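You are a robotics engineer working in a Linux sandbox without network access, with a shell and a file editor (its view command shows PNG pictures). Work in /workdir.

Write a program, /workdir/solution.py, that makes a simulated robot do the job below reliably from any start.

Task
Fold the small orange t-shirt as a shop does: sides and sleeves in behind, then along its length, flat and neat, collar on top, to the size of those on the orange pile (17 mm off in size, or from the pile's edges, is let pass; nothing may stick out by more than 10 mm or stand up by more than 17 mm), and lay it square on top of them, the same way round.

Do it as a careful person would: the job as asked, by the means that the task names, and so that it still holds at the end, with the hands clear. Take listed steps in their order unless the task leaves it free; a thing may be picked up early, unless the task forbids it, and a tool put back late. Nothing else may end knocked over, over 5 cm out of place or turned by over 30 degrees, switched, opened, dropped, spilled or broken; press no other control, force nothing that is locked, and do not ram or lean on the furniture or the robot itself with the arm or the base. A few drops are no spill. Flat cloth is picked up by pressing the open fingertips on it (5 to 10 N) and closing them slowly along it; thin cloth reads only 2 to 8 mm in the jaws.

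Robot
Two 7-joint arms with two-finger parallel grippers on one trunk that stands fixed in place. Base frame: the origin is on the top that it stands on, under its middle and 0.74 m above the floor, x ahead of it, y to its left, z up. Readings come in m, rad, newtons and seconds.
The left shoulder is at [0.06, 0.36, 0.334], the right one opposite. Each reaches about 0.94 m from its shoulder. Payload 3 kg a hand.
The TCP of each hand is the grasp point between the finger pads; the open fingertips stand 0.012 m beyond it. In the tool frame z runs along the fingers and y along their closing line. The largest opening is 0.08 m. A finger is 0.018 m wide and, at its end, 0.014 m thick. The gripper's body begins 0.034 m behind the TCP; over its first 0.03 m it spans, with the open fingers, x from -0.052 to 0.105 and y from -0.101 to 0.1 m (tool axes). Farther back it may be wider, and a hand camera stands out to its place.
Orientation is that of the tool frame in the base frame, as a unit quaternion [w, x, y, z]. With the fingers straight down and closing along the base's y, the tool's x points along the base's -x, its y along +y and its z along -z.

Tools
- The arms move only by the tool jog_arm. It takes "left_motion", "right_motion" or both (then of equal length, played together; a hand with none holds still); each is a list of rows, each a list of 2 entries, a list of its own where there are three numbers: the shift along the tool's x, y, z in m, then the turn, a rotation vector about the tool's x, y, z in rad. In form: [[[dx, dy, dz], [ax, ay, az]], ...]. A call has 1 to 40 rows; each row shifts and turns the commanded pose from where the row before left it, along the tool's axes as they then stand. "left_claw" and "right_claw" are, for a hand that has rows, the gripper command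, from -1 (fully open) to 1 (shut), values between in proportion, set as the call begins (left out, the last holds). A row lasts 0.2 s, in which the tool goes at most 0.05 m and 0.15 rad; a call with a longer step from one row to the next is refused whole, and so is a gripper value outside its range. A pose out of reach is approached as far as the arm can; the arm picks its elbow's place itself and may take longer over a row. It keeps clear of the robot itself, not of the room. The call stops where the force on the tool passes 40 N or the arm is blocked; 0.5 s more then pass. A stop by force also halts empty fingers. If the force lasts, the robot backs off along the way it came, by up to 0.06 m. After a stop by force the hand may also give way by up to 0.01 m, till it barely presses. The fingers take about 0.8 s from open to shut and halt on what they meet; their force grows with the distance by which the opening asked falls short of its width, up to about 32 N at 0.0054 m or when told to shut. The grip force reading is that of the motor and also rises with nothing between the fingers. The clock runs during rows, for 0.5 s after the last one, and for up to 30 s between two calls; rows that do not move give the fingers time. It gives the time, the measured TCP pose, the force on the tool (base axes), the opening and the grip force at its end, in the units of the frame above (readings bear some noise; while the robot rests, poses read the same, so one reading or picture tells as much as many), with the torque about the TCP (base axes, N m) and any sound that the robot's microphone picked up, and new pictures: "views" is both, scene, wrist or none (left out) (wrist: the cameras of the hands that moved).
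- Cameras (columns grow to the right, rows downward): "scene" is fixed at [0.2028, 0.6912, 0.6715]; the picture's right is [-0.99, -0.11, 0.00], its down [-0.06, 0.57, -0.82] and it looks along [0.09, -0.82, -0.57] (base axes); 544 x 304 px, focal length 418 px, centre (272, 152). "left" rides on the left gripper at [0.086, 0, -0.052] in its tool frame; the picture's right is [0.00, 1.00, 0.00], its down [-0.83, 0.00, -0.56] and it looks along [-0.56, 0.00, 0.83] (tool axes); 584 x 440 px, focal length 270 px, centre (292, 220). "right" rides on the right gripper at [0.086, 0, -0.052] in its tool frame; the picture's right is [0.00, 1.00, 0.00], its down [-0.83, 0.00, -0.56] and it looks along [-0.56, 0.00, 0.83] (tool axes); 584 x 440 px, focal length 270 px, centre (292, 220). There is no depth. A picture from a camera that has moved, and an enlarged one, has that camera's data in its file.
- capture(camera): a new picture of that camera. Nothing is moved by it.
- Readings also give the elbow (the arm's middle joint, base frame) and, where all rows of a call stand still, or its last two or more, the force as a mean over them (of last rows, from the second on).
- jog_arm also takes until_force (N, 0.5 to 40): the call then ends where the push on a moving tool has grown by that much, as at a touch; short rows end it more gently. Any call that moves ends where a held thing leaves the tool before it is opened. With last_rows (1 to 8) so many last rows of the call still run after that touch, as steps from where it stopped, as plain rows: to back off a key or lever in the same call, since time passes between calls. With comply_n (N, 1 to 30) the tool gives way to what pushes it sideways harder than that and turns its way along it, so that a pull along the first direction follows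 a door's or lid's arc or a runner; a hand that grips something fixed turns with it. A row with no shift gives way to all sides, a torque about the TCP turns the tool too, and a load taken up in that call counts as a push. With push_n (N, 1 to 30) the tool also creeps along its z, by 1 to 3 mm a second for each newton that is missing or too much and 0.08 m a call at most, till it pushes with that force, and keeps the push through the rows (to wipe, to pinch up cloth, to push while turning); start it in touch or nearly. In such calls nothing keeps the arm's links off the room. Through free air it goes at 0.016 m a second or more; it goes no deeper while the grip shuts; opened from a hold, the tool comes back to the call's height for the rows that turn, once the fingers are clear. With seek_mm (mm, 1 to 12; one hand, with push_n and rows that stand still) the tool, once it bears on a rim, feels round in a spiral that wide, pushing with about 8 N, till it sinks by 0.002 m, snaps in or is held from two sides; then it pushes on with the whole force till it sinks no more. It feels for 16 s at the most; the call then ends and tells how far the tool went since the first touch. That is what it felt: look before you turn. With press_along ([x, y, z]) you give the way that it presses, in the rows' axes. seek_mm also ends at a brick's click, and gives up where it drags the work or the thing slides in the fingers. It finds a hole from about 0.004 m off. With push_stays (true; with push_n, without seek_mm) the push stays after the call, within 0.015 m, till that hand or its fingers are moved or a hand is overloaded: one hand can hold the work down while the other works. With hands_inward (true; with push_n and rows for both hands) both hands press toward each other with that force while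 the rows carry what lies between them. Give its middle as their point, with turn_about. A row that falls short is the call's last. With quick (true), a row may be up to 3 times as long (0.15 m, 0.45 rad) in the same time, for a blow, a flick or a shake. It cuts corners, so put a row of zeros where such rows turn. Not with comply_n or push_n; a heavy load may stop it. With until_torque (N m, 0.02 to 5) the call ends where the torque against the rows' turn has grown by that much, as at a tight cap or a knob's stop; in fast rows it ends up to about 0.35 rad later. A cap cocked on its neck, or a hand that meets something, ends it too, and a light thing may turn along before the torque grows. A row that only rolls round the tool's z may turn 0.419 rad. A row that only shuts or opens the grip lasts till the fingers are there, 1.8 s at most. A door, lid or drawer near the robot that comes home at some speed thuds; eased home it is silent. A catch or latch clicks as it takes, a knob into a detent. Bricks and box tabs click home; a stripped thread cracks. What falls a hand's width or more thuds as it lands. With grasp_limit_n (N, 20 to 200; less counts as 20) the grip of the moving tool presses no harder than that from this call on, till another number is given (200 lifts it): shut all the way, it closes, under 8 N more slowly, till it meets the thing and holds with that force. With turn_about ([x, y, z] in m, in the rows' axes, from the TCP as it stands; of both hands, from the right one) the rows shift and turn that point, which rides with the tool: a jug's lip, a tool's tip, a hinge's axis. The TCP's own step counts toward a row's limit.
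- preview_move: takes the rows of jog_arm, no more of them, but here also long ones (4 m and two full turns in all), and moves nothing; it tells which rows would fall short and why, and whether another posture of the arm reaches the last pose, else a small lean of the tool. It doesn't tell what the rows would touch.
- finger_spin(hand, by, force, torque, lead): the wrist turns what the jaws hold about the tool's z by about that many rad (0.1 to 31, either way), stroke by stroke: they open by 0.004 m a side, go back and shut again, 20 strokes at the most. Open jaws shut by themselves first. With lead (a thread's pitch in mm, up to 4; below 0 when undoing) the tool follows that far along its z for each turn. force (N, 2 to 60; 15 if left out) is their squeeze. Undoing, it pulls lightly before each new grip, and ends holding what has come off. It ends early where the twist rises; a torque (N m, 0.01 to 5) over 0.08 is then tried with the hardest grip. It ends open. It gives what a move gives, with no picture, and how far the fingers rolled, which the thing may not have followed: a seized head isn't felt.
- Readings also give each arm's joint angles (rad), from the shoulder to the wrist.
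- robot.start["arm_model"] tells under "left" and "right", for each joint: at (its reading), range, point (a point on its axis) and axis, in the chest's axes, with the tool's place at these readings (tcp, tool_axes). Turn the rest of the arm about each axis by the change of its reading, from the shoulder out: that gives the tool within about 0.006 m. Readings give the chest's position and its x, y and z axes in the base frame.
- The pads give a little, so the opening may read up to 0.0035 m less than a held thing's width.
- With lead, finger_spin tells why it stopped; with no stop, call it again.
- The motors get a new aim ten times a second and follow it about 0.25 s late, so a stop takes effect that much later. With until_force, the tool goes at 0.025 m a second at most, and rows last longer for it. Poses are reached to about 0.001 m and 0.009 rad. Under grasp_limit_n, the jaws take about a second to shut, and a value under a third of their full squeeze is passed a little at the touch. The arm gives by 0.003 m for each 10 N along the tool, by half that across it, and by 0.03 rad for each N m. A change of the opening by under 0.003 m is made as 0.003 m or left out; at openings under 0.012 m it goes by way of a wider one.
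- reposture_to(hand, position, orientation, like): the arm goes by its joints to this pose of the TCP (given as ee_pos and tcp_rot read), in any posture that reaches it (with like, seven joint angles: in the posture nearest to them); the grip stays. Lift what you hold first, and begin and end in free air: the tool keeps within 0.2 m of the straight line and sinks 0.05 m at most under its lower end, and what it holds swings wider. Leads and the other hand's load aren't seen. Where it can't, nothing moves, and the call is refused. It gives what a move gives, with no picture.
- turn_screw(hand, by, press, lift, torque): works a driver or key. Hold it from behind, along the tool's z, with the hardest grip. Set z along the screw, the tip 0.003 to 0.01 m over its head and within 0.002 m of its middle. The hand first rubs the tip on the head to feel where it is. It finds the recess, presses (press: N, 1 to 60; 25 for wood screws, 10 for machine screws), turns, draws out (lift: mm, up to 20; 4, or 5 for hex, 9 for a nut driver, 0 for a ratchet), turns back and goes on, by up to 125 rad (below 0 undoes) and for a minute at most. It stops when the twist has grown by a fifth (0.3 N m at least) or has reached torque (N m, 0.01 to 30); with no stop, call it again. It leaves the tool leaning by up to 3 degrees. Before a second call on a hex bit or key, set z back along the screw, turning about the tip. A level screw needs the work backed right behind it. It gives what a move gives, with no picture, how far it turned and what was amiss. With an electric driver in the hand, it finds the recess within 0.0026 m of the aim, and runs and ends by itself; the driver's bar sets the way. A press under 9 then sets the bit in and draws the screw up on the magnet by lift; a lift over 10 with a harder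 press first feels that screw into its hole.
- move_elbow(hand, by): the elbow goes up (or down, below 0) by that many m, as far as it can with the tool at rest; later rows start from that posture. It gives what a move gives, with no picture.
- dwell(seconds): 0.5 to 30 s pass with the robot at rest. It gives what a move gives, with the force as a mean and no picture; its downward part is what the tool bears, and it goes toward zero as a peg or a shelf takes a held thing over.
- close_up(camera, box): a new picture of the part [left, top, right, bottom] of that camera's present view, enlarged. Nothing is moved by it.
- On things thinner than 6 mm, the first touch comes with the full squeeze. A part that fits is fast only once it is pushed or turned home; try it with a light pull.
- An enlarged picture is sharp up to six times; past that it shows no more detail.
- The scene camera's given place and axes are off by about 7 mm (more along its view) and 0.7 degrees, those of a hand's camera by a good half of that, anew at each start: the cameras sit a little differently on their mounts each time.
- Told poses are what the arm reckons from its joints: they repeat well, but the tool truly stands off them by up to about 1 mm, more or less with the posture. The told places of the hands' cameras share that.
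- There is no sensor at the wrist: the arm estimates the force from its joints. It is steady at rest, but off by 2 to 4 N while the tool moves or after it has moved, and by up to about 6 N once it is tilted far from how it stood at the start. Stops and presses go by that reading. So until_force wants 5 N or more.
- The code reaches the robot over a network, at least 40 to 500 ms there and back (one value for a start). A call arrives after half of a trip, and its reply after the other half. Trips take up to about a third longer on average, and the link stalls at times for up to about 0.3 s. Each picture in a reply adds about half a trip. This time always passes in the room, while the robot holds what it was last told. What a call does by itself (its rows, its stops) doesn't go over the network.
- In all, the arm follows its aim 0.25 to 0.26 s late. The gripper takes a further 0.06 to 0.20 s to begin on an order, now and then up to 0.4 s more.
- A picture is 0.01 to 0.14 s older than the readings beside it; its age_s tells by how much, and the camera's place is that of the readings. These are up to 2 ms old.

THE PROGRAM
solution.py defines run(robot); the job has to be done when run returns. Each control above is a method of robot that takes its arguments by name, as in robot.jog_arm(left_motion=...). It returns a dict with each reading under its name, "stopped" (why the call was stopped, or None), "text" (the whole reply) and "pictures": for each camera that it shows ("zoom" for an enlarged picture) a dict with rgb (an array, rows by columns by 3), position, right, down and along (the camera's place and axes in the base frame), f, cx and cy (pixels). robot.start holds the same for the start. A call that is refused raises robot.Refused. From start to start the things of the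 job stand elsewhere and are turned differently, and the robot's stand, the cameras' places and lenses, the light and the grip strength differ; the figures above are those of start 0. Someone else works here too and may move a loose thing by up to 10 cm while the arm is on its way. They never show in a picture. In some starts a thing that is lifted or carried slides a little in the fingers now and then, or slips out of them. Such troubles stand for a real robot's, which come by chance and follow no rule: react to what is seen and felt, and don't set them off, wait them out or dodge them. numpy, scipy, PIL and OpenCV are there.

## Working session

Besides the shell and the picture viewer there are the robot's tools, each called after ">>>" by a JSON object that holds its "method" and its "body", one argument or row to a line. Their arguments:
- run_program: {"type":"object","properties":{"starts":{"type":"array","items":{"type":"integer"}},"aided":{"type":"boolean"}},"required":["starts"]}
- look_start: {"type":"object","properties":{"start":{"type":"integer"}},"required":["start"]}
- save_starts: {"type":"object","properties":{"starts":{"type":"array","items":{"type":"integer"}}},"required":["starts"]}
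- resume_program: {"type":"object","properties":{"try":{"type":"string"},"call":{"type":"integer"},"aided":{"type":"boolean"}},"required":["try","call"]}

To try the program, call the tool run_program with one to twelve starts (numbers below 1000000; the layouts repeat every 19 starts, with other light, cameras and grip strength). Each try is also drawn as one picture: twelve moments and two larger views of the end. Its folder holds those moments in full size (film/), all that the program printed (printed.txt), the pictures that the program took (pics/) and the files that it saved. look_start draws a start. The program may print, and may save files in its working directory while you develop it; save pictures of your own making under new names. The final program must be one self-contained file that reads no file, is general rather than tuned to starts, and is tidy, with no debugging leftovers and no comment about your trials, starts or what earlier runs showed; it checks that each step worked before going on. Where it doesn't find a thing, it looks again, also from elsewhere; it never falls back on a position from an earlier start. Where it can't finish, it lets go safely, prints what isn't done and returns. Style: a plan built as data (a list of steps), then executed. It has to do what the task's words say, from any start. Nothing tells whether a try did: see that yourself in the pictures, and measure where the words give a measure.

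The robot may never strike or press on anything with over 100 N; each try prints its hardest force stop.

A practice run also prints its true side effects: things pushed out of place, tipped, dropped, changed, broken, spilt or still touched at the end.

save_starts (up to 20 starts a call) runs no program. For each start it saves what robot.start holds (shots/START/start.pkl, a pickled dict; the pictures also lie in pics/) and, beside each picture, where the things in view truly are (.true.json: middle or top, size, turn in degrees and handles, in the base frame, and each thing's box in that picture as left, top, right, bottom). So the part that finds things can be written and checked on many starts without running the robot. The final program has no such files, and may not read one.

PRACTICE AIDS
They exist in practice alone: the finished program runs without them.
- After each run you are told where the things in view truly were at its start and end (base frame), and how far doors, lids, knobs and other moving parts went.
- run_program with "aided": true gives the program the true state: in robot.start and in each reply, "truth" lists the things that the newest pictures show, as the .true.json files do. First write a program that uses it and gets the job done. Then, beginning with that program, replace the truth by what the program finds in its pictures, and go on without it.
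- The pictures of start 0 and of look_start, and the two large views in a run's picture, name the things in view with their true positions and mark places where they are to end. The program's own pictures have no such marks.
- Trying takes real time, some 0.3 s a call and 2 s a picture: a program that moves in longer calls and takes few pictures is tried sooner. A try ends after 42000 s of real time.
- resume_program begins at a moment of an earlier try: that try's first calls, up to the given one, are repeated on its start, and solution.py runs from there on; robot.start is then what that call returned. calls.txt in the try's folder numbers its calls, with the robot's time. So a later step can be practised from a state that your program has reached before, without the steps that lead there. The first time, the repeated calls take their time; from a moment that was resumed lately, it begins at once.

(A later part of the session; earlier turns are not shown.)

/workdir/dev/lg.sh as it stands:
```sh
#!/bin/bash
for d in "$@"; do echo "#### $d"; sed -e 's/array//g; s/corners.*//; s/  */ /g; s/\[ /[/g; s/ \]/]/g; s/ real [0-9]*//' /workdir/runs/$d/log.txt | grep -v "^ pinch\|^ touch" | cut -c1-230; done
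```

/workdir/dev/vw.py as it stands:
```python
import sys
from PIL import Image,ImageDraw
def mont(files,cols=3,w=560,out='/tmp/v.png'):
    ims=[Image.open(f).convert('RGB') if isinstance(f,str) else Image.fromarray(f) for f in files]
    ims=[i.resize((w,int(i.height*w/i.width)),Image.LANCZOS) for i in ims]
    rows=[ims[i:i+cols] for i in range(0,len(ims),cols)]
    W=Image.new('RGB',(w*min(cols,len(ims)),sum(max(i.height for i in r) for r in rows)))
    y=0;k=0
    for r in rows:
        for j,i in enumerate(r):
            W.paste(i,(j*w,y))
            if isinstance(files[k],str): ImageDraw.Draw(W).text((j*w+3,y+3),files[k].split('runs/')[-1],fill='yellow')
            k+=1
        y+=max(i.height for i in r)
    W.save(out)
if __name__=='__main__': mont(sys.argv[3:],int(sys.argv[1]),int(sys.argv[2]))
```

```bash
cd /workdir; dev/lg.sh 046_start3 046_start9 046_start18 | cut -c1-250; tail -12 runs/046_start3/poses.txt | cut -c1-250
```

```text
#### 046_start3
STEP survey call 0 t=0
 pic 01_survey open 0.21 top 0.065 
STEP bring_into_reach call 5 t=9
 pic 02_bring_into_reach open 0.21 top 0.065 
STEP pick_up call 7 t=12
 pic 03_pick_up open 0.21 top 0.065 
 pic 04_pick_up open 0.21 top 0.065 
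STEP make_room call 18 t=30 ('r', 0.0021)
 pic 05_make_room open 0.14 top 0.592 
 pic 06_make_room open 0.15 top 0.592 
 way -140 yaw -50
 snap hang open 0.14 top 0.597 
 pic 08_draw_-50_fast open 0.34 top 0.185 
 snap hang open 0.14 top 0.570 
 pic 10_draw_-50_slow open 0.35 top 0.184 
 snap hang open 0.13 top 0.592 
 pic 12_draw_40_fast open 0.38 top 0.185 
 snap hang open 0.14 top 0.568 
 pic 14_draw_40_slow open 0.38 top 0.187 
 note 54 jog_arm ['right hand out of reach, approached as far as the arm can: row 36 (row 36: joint 7 at its end (1 is at the shoulder); short by 0.013 m and 0.122 rad)']
failed the right hand did not get to its place
 note 56 jog_arm ['right hand out of reach, approached as far as the arm can: row 36 (row 36: joint 7 at its end (1 is at the shoulder); short by 0.012 m and 0.122 rad)']
failed the right hand did not get to its place
END
#### 046_start9
STEP survey call 0 t=0
 pic 01_survey open 0.22 top 0.065 
STEP bring_into_reach call 5 t=8
 pic 02_bring_into_reach open 0.22 top 0.065 
STEP pick_up call 7 t=11
 pic 03_pick_up open 0.22 top 0.065 
 pic 04_pick_up open 0.22 top 0.065 
 note 17 jog_arm ['stopped in row 1 (right hand): the force on the tool passed its limit at 53 N (the readings are from after the stop); the commanded pose is now the measured one']
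STEP make_room call 18 t=30 ('r', 0.0131)
 pic 05_make_room open 0.22 top 0.064 
 pic 06_make_room open 0.22 top 0.064 
 way 175 yaw 85
 snap hang open 0.22 top 0.064 
 pic 08_draw_-50_slow open 0.22 top 0.064 
 snap hang open 0.22 top 0.064 
 pic 10_draw_-50_fast open 0.22 top 0.064 
 snap hang open 0.22 top 0.064 
 pic 12_draw_40_slow open 0.22 top 0.064 
 snap hang open 0.22 top 0.064 
 pic 14_draw_40_fast open 0.22 top 0.064 
 note 54 jog_arm ['right hand out of reach, approached as far as the arm can: row 36 (row 36: joint 7 at its end (1 is at the shoulder); short by 0.012 m and 0.122 rad)']
failed the right hand did not get to its place
 note 56 jog_arm ['right hand out of reach, approached as far as the arm can: row 36 (row 36: joint 7 at its end (1 is at the shoulder); short by 0.012 m and 0.122 rad)']
failed the right hand did not get to its place
END
#### 046_start18
STEP survey call 0 t=0
 pic 01_survey open 0.22 top 0.065 
STEP bring_into_reach call 5 t=8
 pic 02_bring_into_reach open 0.22 top 0.065 
STEP pick_up call 12 t=21
 pic 03_pick_up open 0.22 top 0.064 
 pic 04_pick_up open 0.22 top 0.064 
pick failed no cloth in the right hand
STEP bring_into_reach call 29 t=49
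 pic 05_bring_into_reach open 0.23 top 0.059 
STEP pick_up call 36 t=62
 pic 06_pick_up open 0.23 top 0.059 
 pic 07_pick_up open 0.23 top 0.059 
STEP make_room call 47 t=81 ('r', 0.0026)
 pic 08_make_room open 0.12 top 0.596 
 pic 09_make_room open 0.12 top 0.596 
 way 28 yaw -62
 snap hang open 0.11 top 0.575 
 pic 11_draw_-50_slow open 0.17 top 0.190 
 pic 12_draw_-50_slow open 0.17 top 0.190 
 snap hang open 0.11 top 0.598 
 pic 14_draw_-50_fast open 0.18 top 0.186 
 pic 15_draw_-50_fast open 0.18 top 0.186 
 snap hang open 0.11 top 0.581 
 pic 17_draw_40_slow open 0.15 top 0.186 
 snap hang open 0.13 top 0.607 
 pic 19_draw_40_fast open 0.20 top 0.188 
 note 87 jog_arm ['right hand out of reach, approached as far as the arm can: row 36 (row 36: joint 7 at its end (1 is at the shoulder); short by 0.012 m and 0.122 rad)']
failed the right hand did not get to its place
 note 89 jog_arm ['right hand out of reach, approached as far as the arm can: row 36 (row 36: joint 7 at its end (1 is at the shoulder); short by 0.013 m and 0.122 rad)']
failed the right hand did not get to its place
END
45 draw_40_fast close_up L [ 0.371 -0.156  0.241] [ 0.56 -0.34  0.02  2.67  0.04  0.9   0.31] w 0.0801 F [-0.2  0.   1. ] R [ 0.101 -0.35   0.189] [ 0.41 -0.45  0.24  2.92  0.17  0.71 -0.99] w 0.0021 F [ 0.2  0.3 -1.1]
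46 draw_40_fast reposture_to L [0.62 0.08 0.32] [-0.39 -0.62 -0.01  2.69 -0.    1.07 -0.13] w 0.0801 F [-1.3 -0.5 -0.5] R [ 0.101 -0.35   0.189] [ 0.41 -0.45  0.24  2.92  0.17  0.71 -0.99] w 0.0021 F [ 0.2  0.3 -1.2]
47 draw_40_slow jog_arm L [0.62 0.08 0.32] [-0.39 -0.62 -0.01  2.69 -0.01  1.07 -0.13] w 0.0801 F [-1.4 -0.5 -0.4] R [ 0.543 -0.089  0.572] [ 0.5   0.48  0.78  1.21 -0.47  0.86 -0.22] w 0.0021 F [-2.3 -0.9  0. ]
48 draw_40_slow jog_arm L [0.62 0.08 0.32] [-0.39 -0.62 -0.01  2.69 -0.01  1.07 -0.13] w 0.0801 F [-1.5 -0.5 -0.4] R [ 0.543 -0.089  0.572] [ 0.5   0.48  0.78  1.21 -0.47  0.86 -0.22] w 0.0021 F [-2.3 -0.9  0.1]
50 draw_40_slow jog_arm L [0.62 0.08 0.32] [-0.39 -0.62 -0.01  2.69 -0.01  1.07 -0.13] w 0.0801 F [-1.3 -0.5 -0.4] R [ 0.098 -0.348  0.191] [ 0.19 -0.5   0.51  2.92  0.35  0.75 -1.11] w 0.0021 F [-0.2  1.1 -1.4]
51 draw_40_slow reposture_to L [ 0.371 -0.156  0.24 ] [ 0.55 -0.35  0.03  2.68  0.05  0.89  0.3 ] w 0.0801 F [-0.4 -0.7  0.5] R [ 0.098 -0.348  0.191] [ 0.19 -0.5   0.51  2.92  0.35  0.75 -1.11] w 0.0021 F [-0.3  1.1 -1.4]
52 draw_40_slow close_up L [ 0.371 -0.156  0.24 ] [ 0.55 -0.35  0.03  2.68  0.05  0.89  0.3 ] w 0.0801 F [-0.4 -0.7  0.5] R [ 0.098 -0.348  0.191] [ 0.19 -0.5   0.51  2.92  0.35  0.75 -1.11] w 0.0021 F [-0.3  1.1 -1.4]
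53 draw_40_slow reposture_to L [0.62 0.08 0.32] [-0.39 -0.62 -0.01  2.69 -0.    1.07 -0.13] w 0.0801 F [-1.7 -0.4  0.8] R [ 0.098 -0.348  0.191] [ 0.19 -0.5   0.51  2.92  0.35  0.75 -1.11] w 0.0021 F [-0.2  1.2 -1.4]
54 draw_-140_fast jog_arm L [0.62 0.08 0.32] [-0.39 -0.62 -0.01  2.69 -0.01  1.07 -0.13] w 0.0801 F [-1.3 -0.2  1.2] R [ 0.512 -0.104  0.6  ] [-1.22 -1.04  1.27  1.25  1.53  1.36  2.07] w 0.0021 F [-2.2  0.3 -0.6]
55 draw_-140_fast jog_arm L [0.62 0.08 0.32] [-0.39 -0.62 -0.01  2.69 -0.01  1.07 -0.13] w 0.0801 F [-1.4 -0.2  1. ] R [ 0.512 -0.105  0.6  ] [-1.22 -1.04  1.27  1.25  1.53  1.36  2.07] w 0.0021 F [-2.1  0.3 -0.8]
56 draw_-140_slow jog_arm L [0.62 0.08 0.32] [-0.39 -0.62 -0.01  2.69 -0.01  1.07 -0.13] w 0.0801 F [-1.7 -0.2  1.2] R [ 0.511 -0.103  0.577] [-1.23 -1.11  1.22  1.28  1.59  1.43  2.08] w 0.0021 F [-1.4 -0.4 -1.2]
57 draw_-140_slow jog_arm L [0.62 0.08 0.32] [-0.39 -0.62 -0.01  2.69 -0.01  1.07 -0.13] w 0.0801 F [-1.6 -0.1  1.1] R [ 0.511 -0.103  0.577] [-1.23 -1.11  1.22  1.28  1.59  1.43  2.07] w 0.0021 F [-1.4 -0.3 -1.1]
```

```bash
cd /workdir && sed -n 9,18p runs/046_start9/poses.txt | sed 's/L \[.*R \[/R [/' | cut -c1-200; grep -h "pinch\|touch" runs/046_start{9,18,3,7,13,17}/log.txt | sed 's/array//g; s/  */ /g'; sed -n 13,22p runs/046_start18/poses.txt | sed 's/L \[.*R \[/R [/' | cut -c1-200;  python3 dev/v2.py 4 480 o 0.35 -0.2 0.22 0.005 runs/046_start{3,13,17,7}/*draw*.pkl
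```

```text
9 pick_up close_up R [ 0.299 -0.2    0.438] [0.92 0.14 0.02 1.57 0.06 1.82 0.17] w 0.08 F [ 0.9 -0.5 -0.7]
10 pick_up reposture_to R [ 0.321 -0.19   0.265] [0.92 0.29 0.05 1.81 0.06 1.44 0.16] w 0.08 F [ 0.5 -1.1 -0.5]
11 pick_up close_up R [ 0.321 -0.19   0.265] [0.92 0.29 0.05 1.81 0.06 1.44 0.16] w 0.08 F [ 0.5 -1.1 -0.5]
12 pick_up jog_arm R [ 0.146 -0.194  0.071] [ 0.85  0.14  0.18  2.79 -0.14  0.21 -1.1 ] w 0.0361 F [-0.6 -0.2  0.1]
13 pick_up jog_arm R [ 0.147 -0.193  0.019] [ 0.99  0.34  0.02  2.74 -0.23  0.06 -1.02] w 0.0361 F [-0.3 -2.   2.8]
14 pick_up jog_arm R [ 0.148 -0.193  0.019] [ 1.    0.34  0.02  2.74 -0.23  0.05 -1.02] w 0.0359 F [-0.3 -1.4  5. ]
15 pick_up jog_arm R [ 0.144 -0.192  0.02 ] [ 1.37  0.39 -0.3   2.82 -0.22 -0.21 -0.95] w 0.0361 F [-0.9 -1.2 -1. ]
16 pick_up jog_arm R [ 0.144 -0.192  0.018] [ 1.36  0.39 -0.3   2.82 -0.23 -0.22 -0.94] w 0.0363 F [-1.8 -2.2 11.6]
17 pick_up jog_arm R [ 0.144 -0.193  0.016] [ 1.38  0.4  -0.31  2.82 -0.22 -0.23 -0.95] w 0.0131 F [-0.8 -1.8 -0.4]
18 pick_up jog_arm R [ 0.119 -0.24   0.601] [ 1.25 -0.61 -0.17  1.94 -0.1   1.8   1.17] w 0.0131 F [-0.3 -1.1 -1.1]
 pinch {'r': (([ 0.147, -0.193, 0. ]), 85, 'z0.0187')}
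 touch 17 ('r', ([ 0.144, -0.193, 0.016]), 0.0131, [-0.8, -1.8, -0.4]) gap 0.549
 touch 23 ('l', ([ 0.5 , -0.274, 0.015]), 0.08, [0.3, -0.2, -0.3]) gap 0.382
 pinch {'r': (([ 0.189, -0.128, 0. ]), -54, 'z0.0233')}
 touch 22 ('r', ([ 0.192, -0.127, 0.02 ]), 0.0, [3.6, -2.2, 10.1]) gap 0.475
 pinch {'r': (([ 0.196, -0.148, 0. ]), -62, 'z0.0231')}
 touch 46 ('r', ([ 0.199, -0.146, 0.02 ]), 0.0026, [4.3, -2.0, 9.0]) gap 0.478
 touch 52 ('l', ([ 0.285, -0.199, 0.016]), 0.0801, [1.3, -0.8, 1.8]) gap 0.169
 pinch {'r': (([ 0.259, -0.339, 0. ]), -50, 'z0.0195')}
 touch 17 ('r', ([ 0.259, -0.34 , 0.016]), 0.0021, [-0.1, 1.5, 8.7]) gap 0.554
 touch 23 ('l', ([ 0.425, -0.248, 0.016]), 0.0801, [-0.5, 0.8, -0.1]) gap 0.304
 pinch {'r': (([ 0.226, -0.18 , 0. ]), -61, 'z0.0210')}
 touch 17 ('r', ([ 0.225, -0.18 , 0.019]), 0.0029, [-2.1, 0.8, 7.2]) gap 0.473
 touch 23 ('l', ([ 0.513, -0.044, 0.015]), 0.08, [-0.5, 1.2, 2.6]) gap 0.439
 pinch {'r': (([ 0.174, -0.237, 0. ]), -87, 'z0.0191')}
 touch 17 ('r', ([ 0.173, -0.236, 0.016]), 0.0021, [0.4, 0.1, 8.6]) gap 0.547
 touch 23 ('l', ([ 0.372, -0.289, 0.015]), 0.0801, [-0.1, 2.0, 0.3]) gap 0.251
 pinch {'r': (([ 0.1 , -0.256, 0. ]), -67, 'z0.0205')}
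 touch 17 ('r', ([ 0.098, -0.257, 0.018]), 0.0014, [-0.1, 0.2, 9.3]) gap 0.621
 touch 23 ('l', ([ 0.463, -0.227, 0.016]), 0.08, [-0.8, 0.6, 1.0]) gap 0.341
13 pick_up reposture_to R [ 0.299 -0.2    0.439] [0.9  0.14 0.04 1.57 0.06 1.82 0.17] w 0.0801 F [ 3.8 -2.1 -1.2]
14 pick_up close_up R [ 0.299 -0.2    0.439] [0.9  0.14 0.04 1.57 0.06 1.82 0.17] w 0.0801 F [ 3.8 -2.1 -1.2]
15 pick_up reposture_to R [ 0.172 -0.192  0.258] [ 0.91 -0.12  0.1   2.37  0.1   1.29  0.18] w 0.0801 F [ 3.3 -0.5 -0.8]
16 pick_up close_up R [ 0.172 -0.192  0.258] [ 0.91 -0.12  0.1   2.37  0.1   1.29  0.18] w 0.0801 F [ 3.3 -0.5 -0.8]
17 pick_up jog_arm R [ 0.189 -0.128  0.07 ] [ 1.14  0.25  0.04  2.6  -0.03  0.3   1.37] w 0.0361 F [ 1.8 -1.8 -0.1]
18 pick_up jog_arm R [ 0.19  -0.128  0.023] [ 1.15  0.4   0.02  2.56 -0.04  0.19  1.38] w 0.0361 F [ 0.9 -1.9  9. ]
19 pick_up jog_arm R [ 0.19  -0.127  0.023] [ 1.16  0.4   0.02  2.56 -0.05  0.19  1.38] w 0.0361 F [ 2.8 -1.   6.6]
20 pick_up jog_arm R [ 0.191 -0.126  0.024] [ 1.21  0.42 -0.02  2.45 -0.07  0.45  1.42] w 0.0361 F [ 4.  -0.9  1.1]
21 pick_up jog_arm R [ 0.192 -0.127  0.02 ] [ 1.21  0.43 -0.02  2.45 -0.07  0.44  1.42] w 0.0361 F [3.3 0.2 5.7]
22 pick_up jog_arm R [ 0.192 -0.127  0.02 ] [ 1.21  0.43 -0.02  2.45 -0.08  0.44  1.42] w 0.0 F [ 3.6 -2.2 10.1]
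```

View /tmp/v.png

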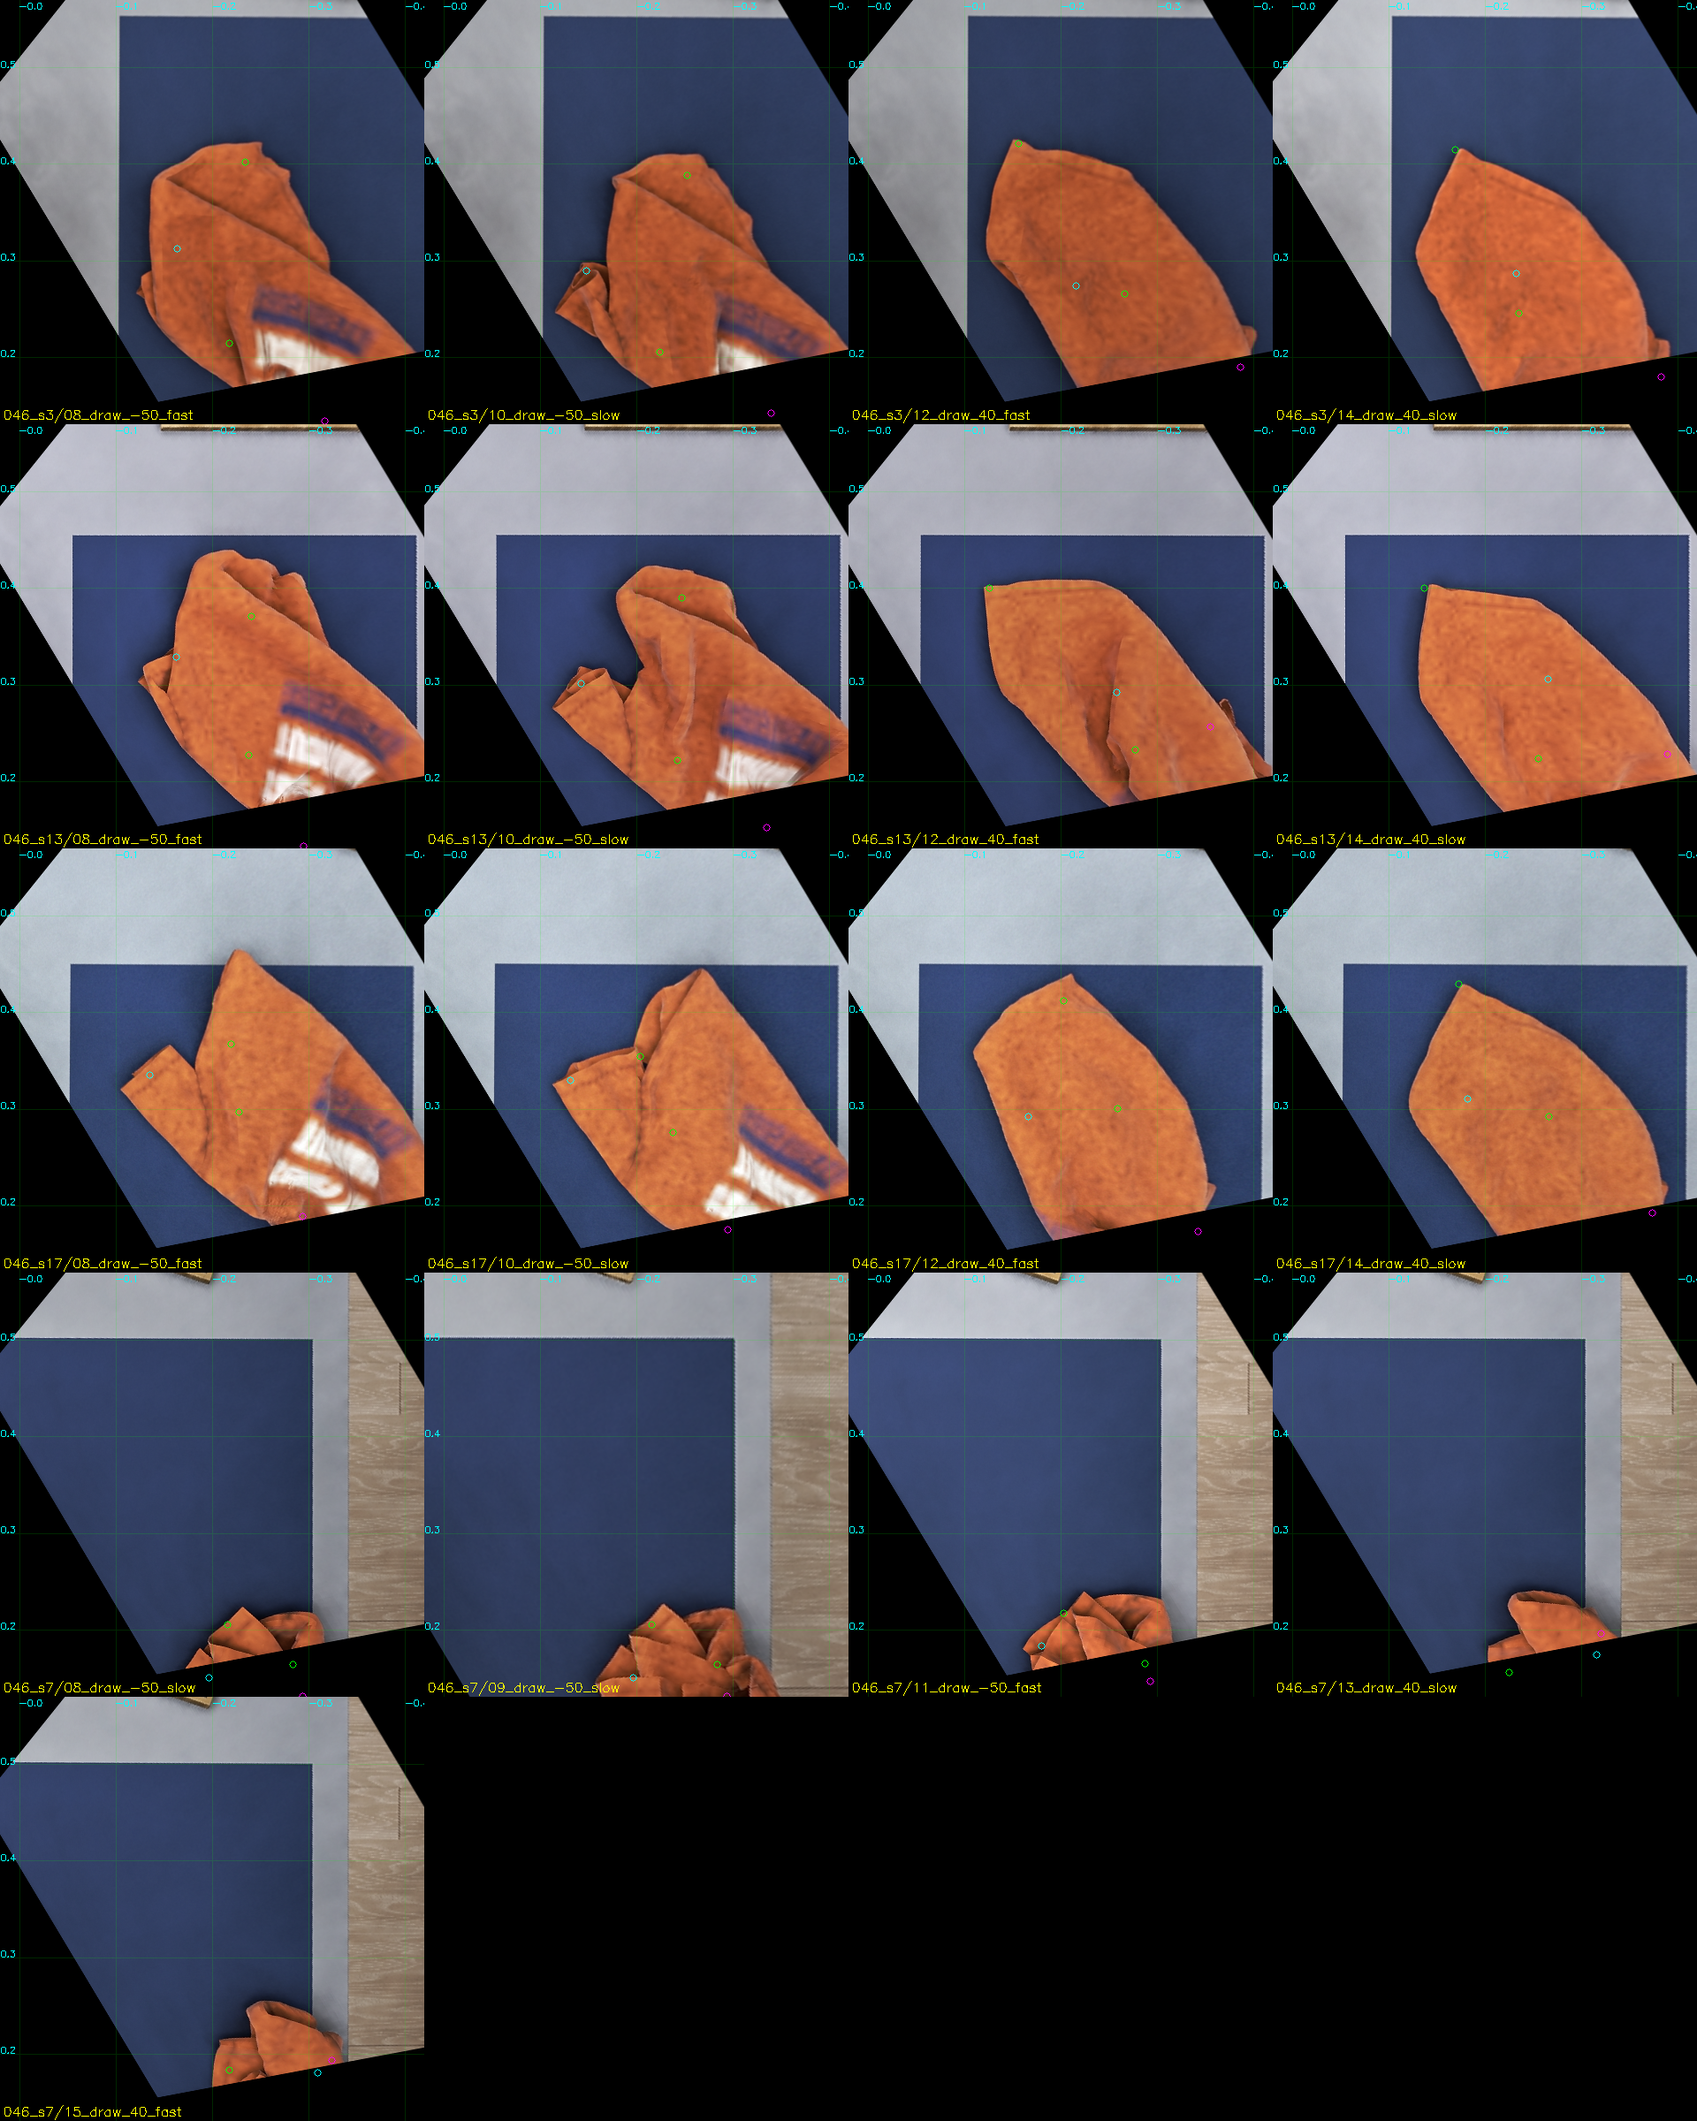

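```bash
cd /workdir && sed -n 6,12p runs/046_start18/poses.txt | sed 's/L \[.*R \[/R [/' | cut -c1-200; grep -h "pic 0[2-7]" runs/046_start18/log.txt | cut -c1-220; for r in 031_start0 031_start18 022_start0 022_start18; do echo $r; grep "pic 0[23]" runs/$r/log.txt | cut -c1-220; done; sed -n 6,12p runs/031_start0/poses.txt | sed 's/L \[.*R \[/R [/' | cut -c1-200; python3 dev/v2.py 3 600 runs/046_start18/0[2467]* runs/046_start{7,9}/04*
```

```text
6 bring_into_reach reposture_to R [ 0.298 -0.2    0.438] [0.92 0.14 0.03 1.57 0.06 1.83 0.17] w 0.0801 F [ 5.4 -3.2 -0.9]
7 bring_into_reach close_up R [ 0.298 -0.2    0.438] [0.92 0.14 0.03 1.57 0.06 1.83 0.17] w 0.0801 F [ 5.4 -3.2 -0.9]
8 bring_into_reach reposture_to R [ 0.142 -0.184  0.16 ] [ 1.06 -0.19  0.04  2.81  0.02  0.51 -0.02] w 0.0801 F [ 2.4  0.  -0.7]
9 bring_into_reach jog_arm R [ 0.143 -0.184  0.07 ] [ 1.04  0.14  0.04  2.8  -0.03  0.2   0.01] w 0.0801 F [ 1.6 -1.8  1.7]
10 bring_into_reach jog_arm R [ 0.143 -0.183  0.069] [ 1.04  0.14  0.04  2.8  -0.03  0.2   0.02] w 0.0801 F [ 1.2 -1.3  1.4]
11 bring_into_reach jog_arm R [ 0.244 -0.15   0.058] [ 1.04  0.36  0.04  2.45 -0.05  0.33  0.03] w 0.0801 F [ 3.5 -2.2 -1.3]
12 bring_into_reach jog_arm R [ 0.243 -0.151  0.177] [ 1.01  0.04  0.09  2.47 -0.01  0.62 -0.  ] w 0.0801 F [ 0.9 -1.3 -1.3]
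   pic 02_bring_into_reach open 0.22 top 0.065 corners [[ 0.13  -0.24   0.003] [ 0.11  -0.182  0.002] [ 0.18  -0.163  0.001] [-0.006 -0.214  0.002] [ 0.086 -0.136  0.002]]
   pic 03_pick_up open 0.22 top 0.064 corners [[ 0.13  -0.24   0.003] [ 0.11  -0.182  0.002] [ 0.18  -0.163  0.001] [-0.006 -0.214  0.002] [ 0.086 -0.136  0.002]]
   pic 04_pick_up open 0.22 top 0.064 corners [[ 0.13  -0.24   0.003] [ 0.11  -0.182  0.002] [ 0.18  -0.163  0.001] [-0.006 -0.214  0.002] [ 0.086 -0.136  0.002]]
   pic 05_bring_into_reach open 0.23 top 0.059 corners [[ 0.129 -0.243  0.002] [ 0.106 -0.184  0.002] [ 0.18  -0.164  0.001] [-0.006 -0.209  0.001] [ 0.087 -0.134  0.002]]
   pic 06_pick_up open 0.23 top 0.059 corners [[ 0.129 -0.243  0.002] [ 0.106 -0.184  0.002] [ 0.18  -0.164  0.001] [-0.006 -0.209  0.001] [ 0.087 -0.134  0.002]]
   pic 07_pick_up open 0.23 top 0.059 corners [[ 0.129 -0.243  0.002] [ 0.106 -0.184  0.002] [ 0.18  -0.164  0.001] [-0.006 -0.209  0.001] [ 0.087 -0.134  0.002]]
031_start0
   pic 02_bring_into_reach open 0.22 top 0.065 corners [[ 0.165 -0.156  0.003] [ 0.144 -0.098  0.002] [ 0.216 -0.078  0.001] [ 0.03  -0.132  0.002] [ 0.12  -0.052  0.002]]
   pic 03_pick_up open 0.22 top 0.063 corners [[ 0.165 -0.157  0.003] [ 0.144 -0.098  0.002] [ 0.216 -0.078  0.001] [ 0.03  -0.132  0.001] [ 0.121 -0.053  0.002]]
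031_start18
   pic 02_bring_into_reach open 0.22 top 0.065 corners [[ 0.13  -0.24   0.003] [ 0.11  -0.182  0.002] [ 0.18  -0.163  0.001] [-0.006 -0.214  0.002] [ 0.086 -0.136  0.002]]
   pic 03_pick_up open 0.22 top 0.064 corners [[ 0.13  -0.24   0.003] [ 0.11  -0.182  0.002] [ 0.18  -0.163  0.001] [-0.006 -0.214  0.002] [ 0.086 -0.136  0.002]]
022_start0
   pic 02_pick_up open 0.22 top 0.065 corners [[ 0.165 -0.156  0.003] [ 0.144 -0.098  0.002] [ 0.216 -0.078  0.001] [ 0.03  -0.132  0.002] [ 0.12  -0.052  0.002]]
   pic 03_make_room open 0.10 top 0.533 corners [[ 0.086 -0.221  0.15 ] [ 0.185 -0.262  0.21 ] [ 0.152 -0.213  0.421] [ 0.101 -0.2    0.326] [ 0.095 -0.206  0.457]]
022_start18
   pic 02_pick_up open 0.22 top 0.065 corners [[ 0.13  -0.24   0.003] [ 0.11  -0.182  0.002] [ 0.18  -0.163  0.001] [-0.006 -0.214  0.002] [ 0.086 -0.136  0.002]]
   pic 03_make_room open 0.11 top 0.533 corners [[ 0.064 -0.239  0.154] [ 0.114 -0.252  0.122] [ 0.195 -0.272  0.266] [ 0.091 -0.209  0.331] [ 0.121 -0.196  0.459]]sed: can't read runs/031_start0/poses.txt: No such file or directory
```

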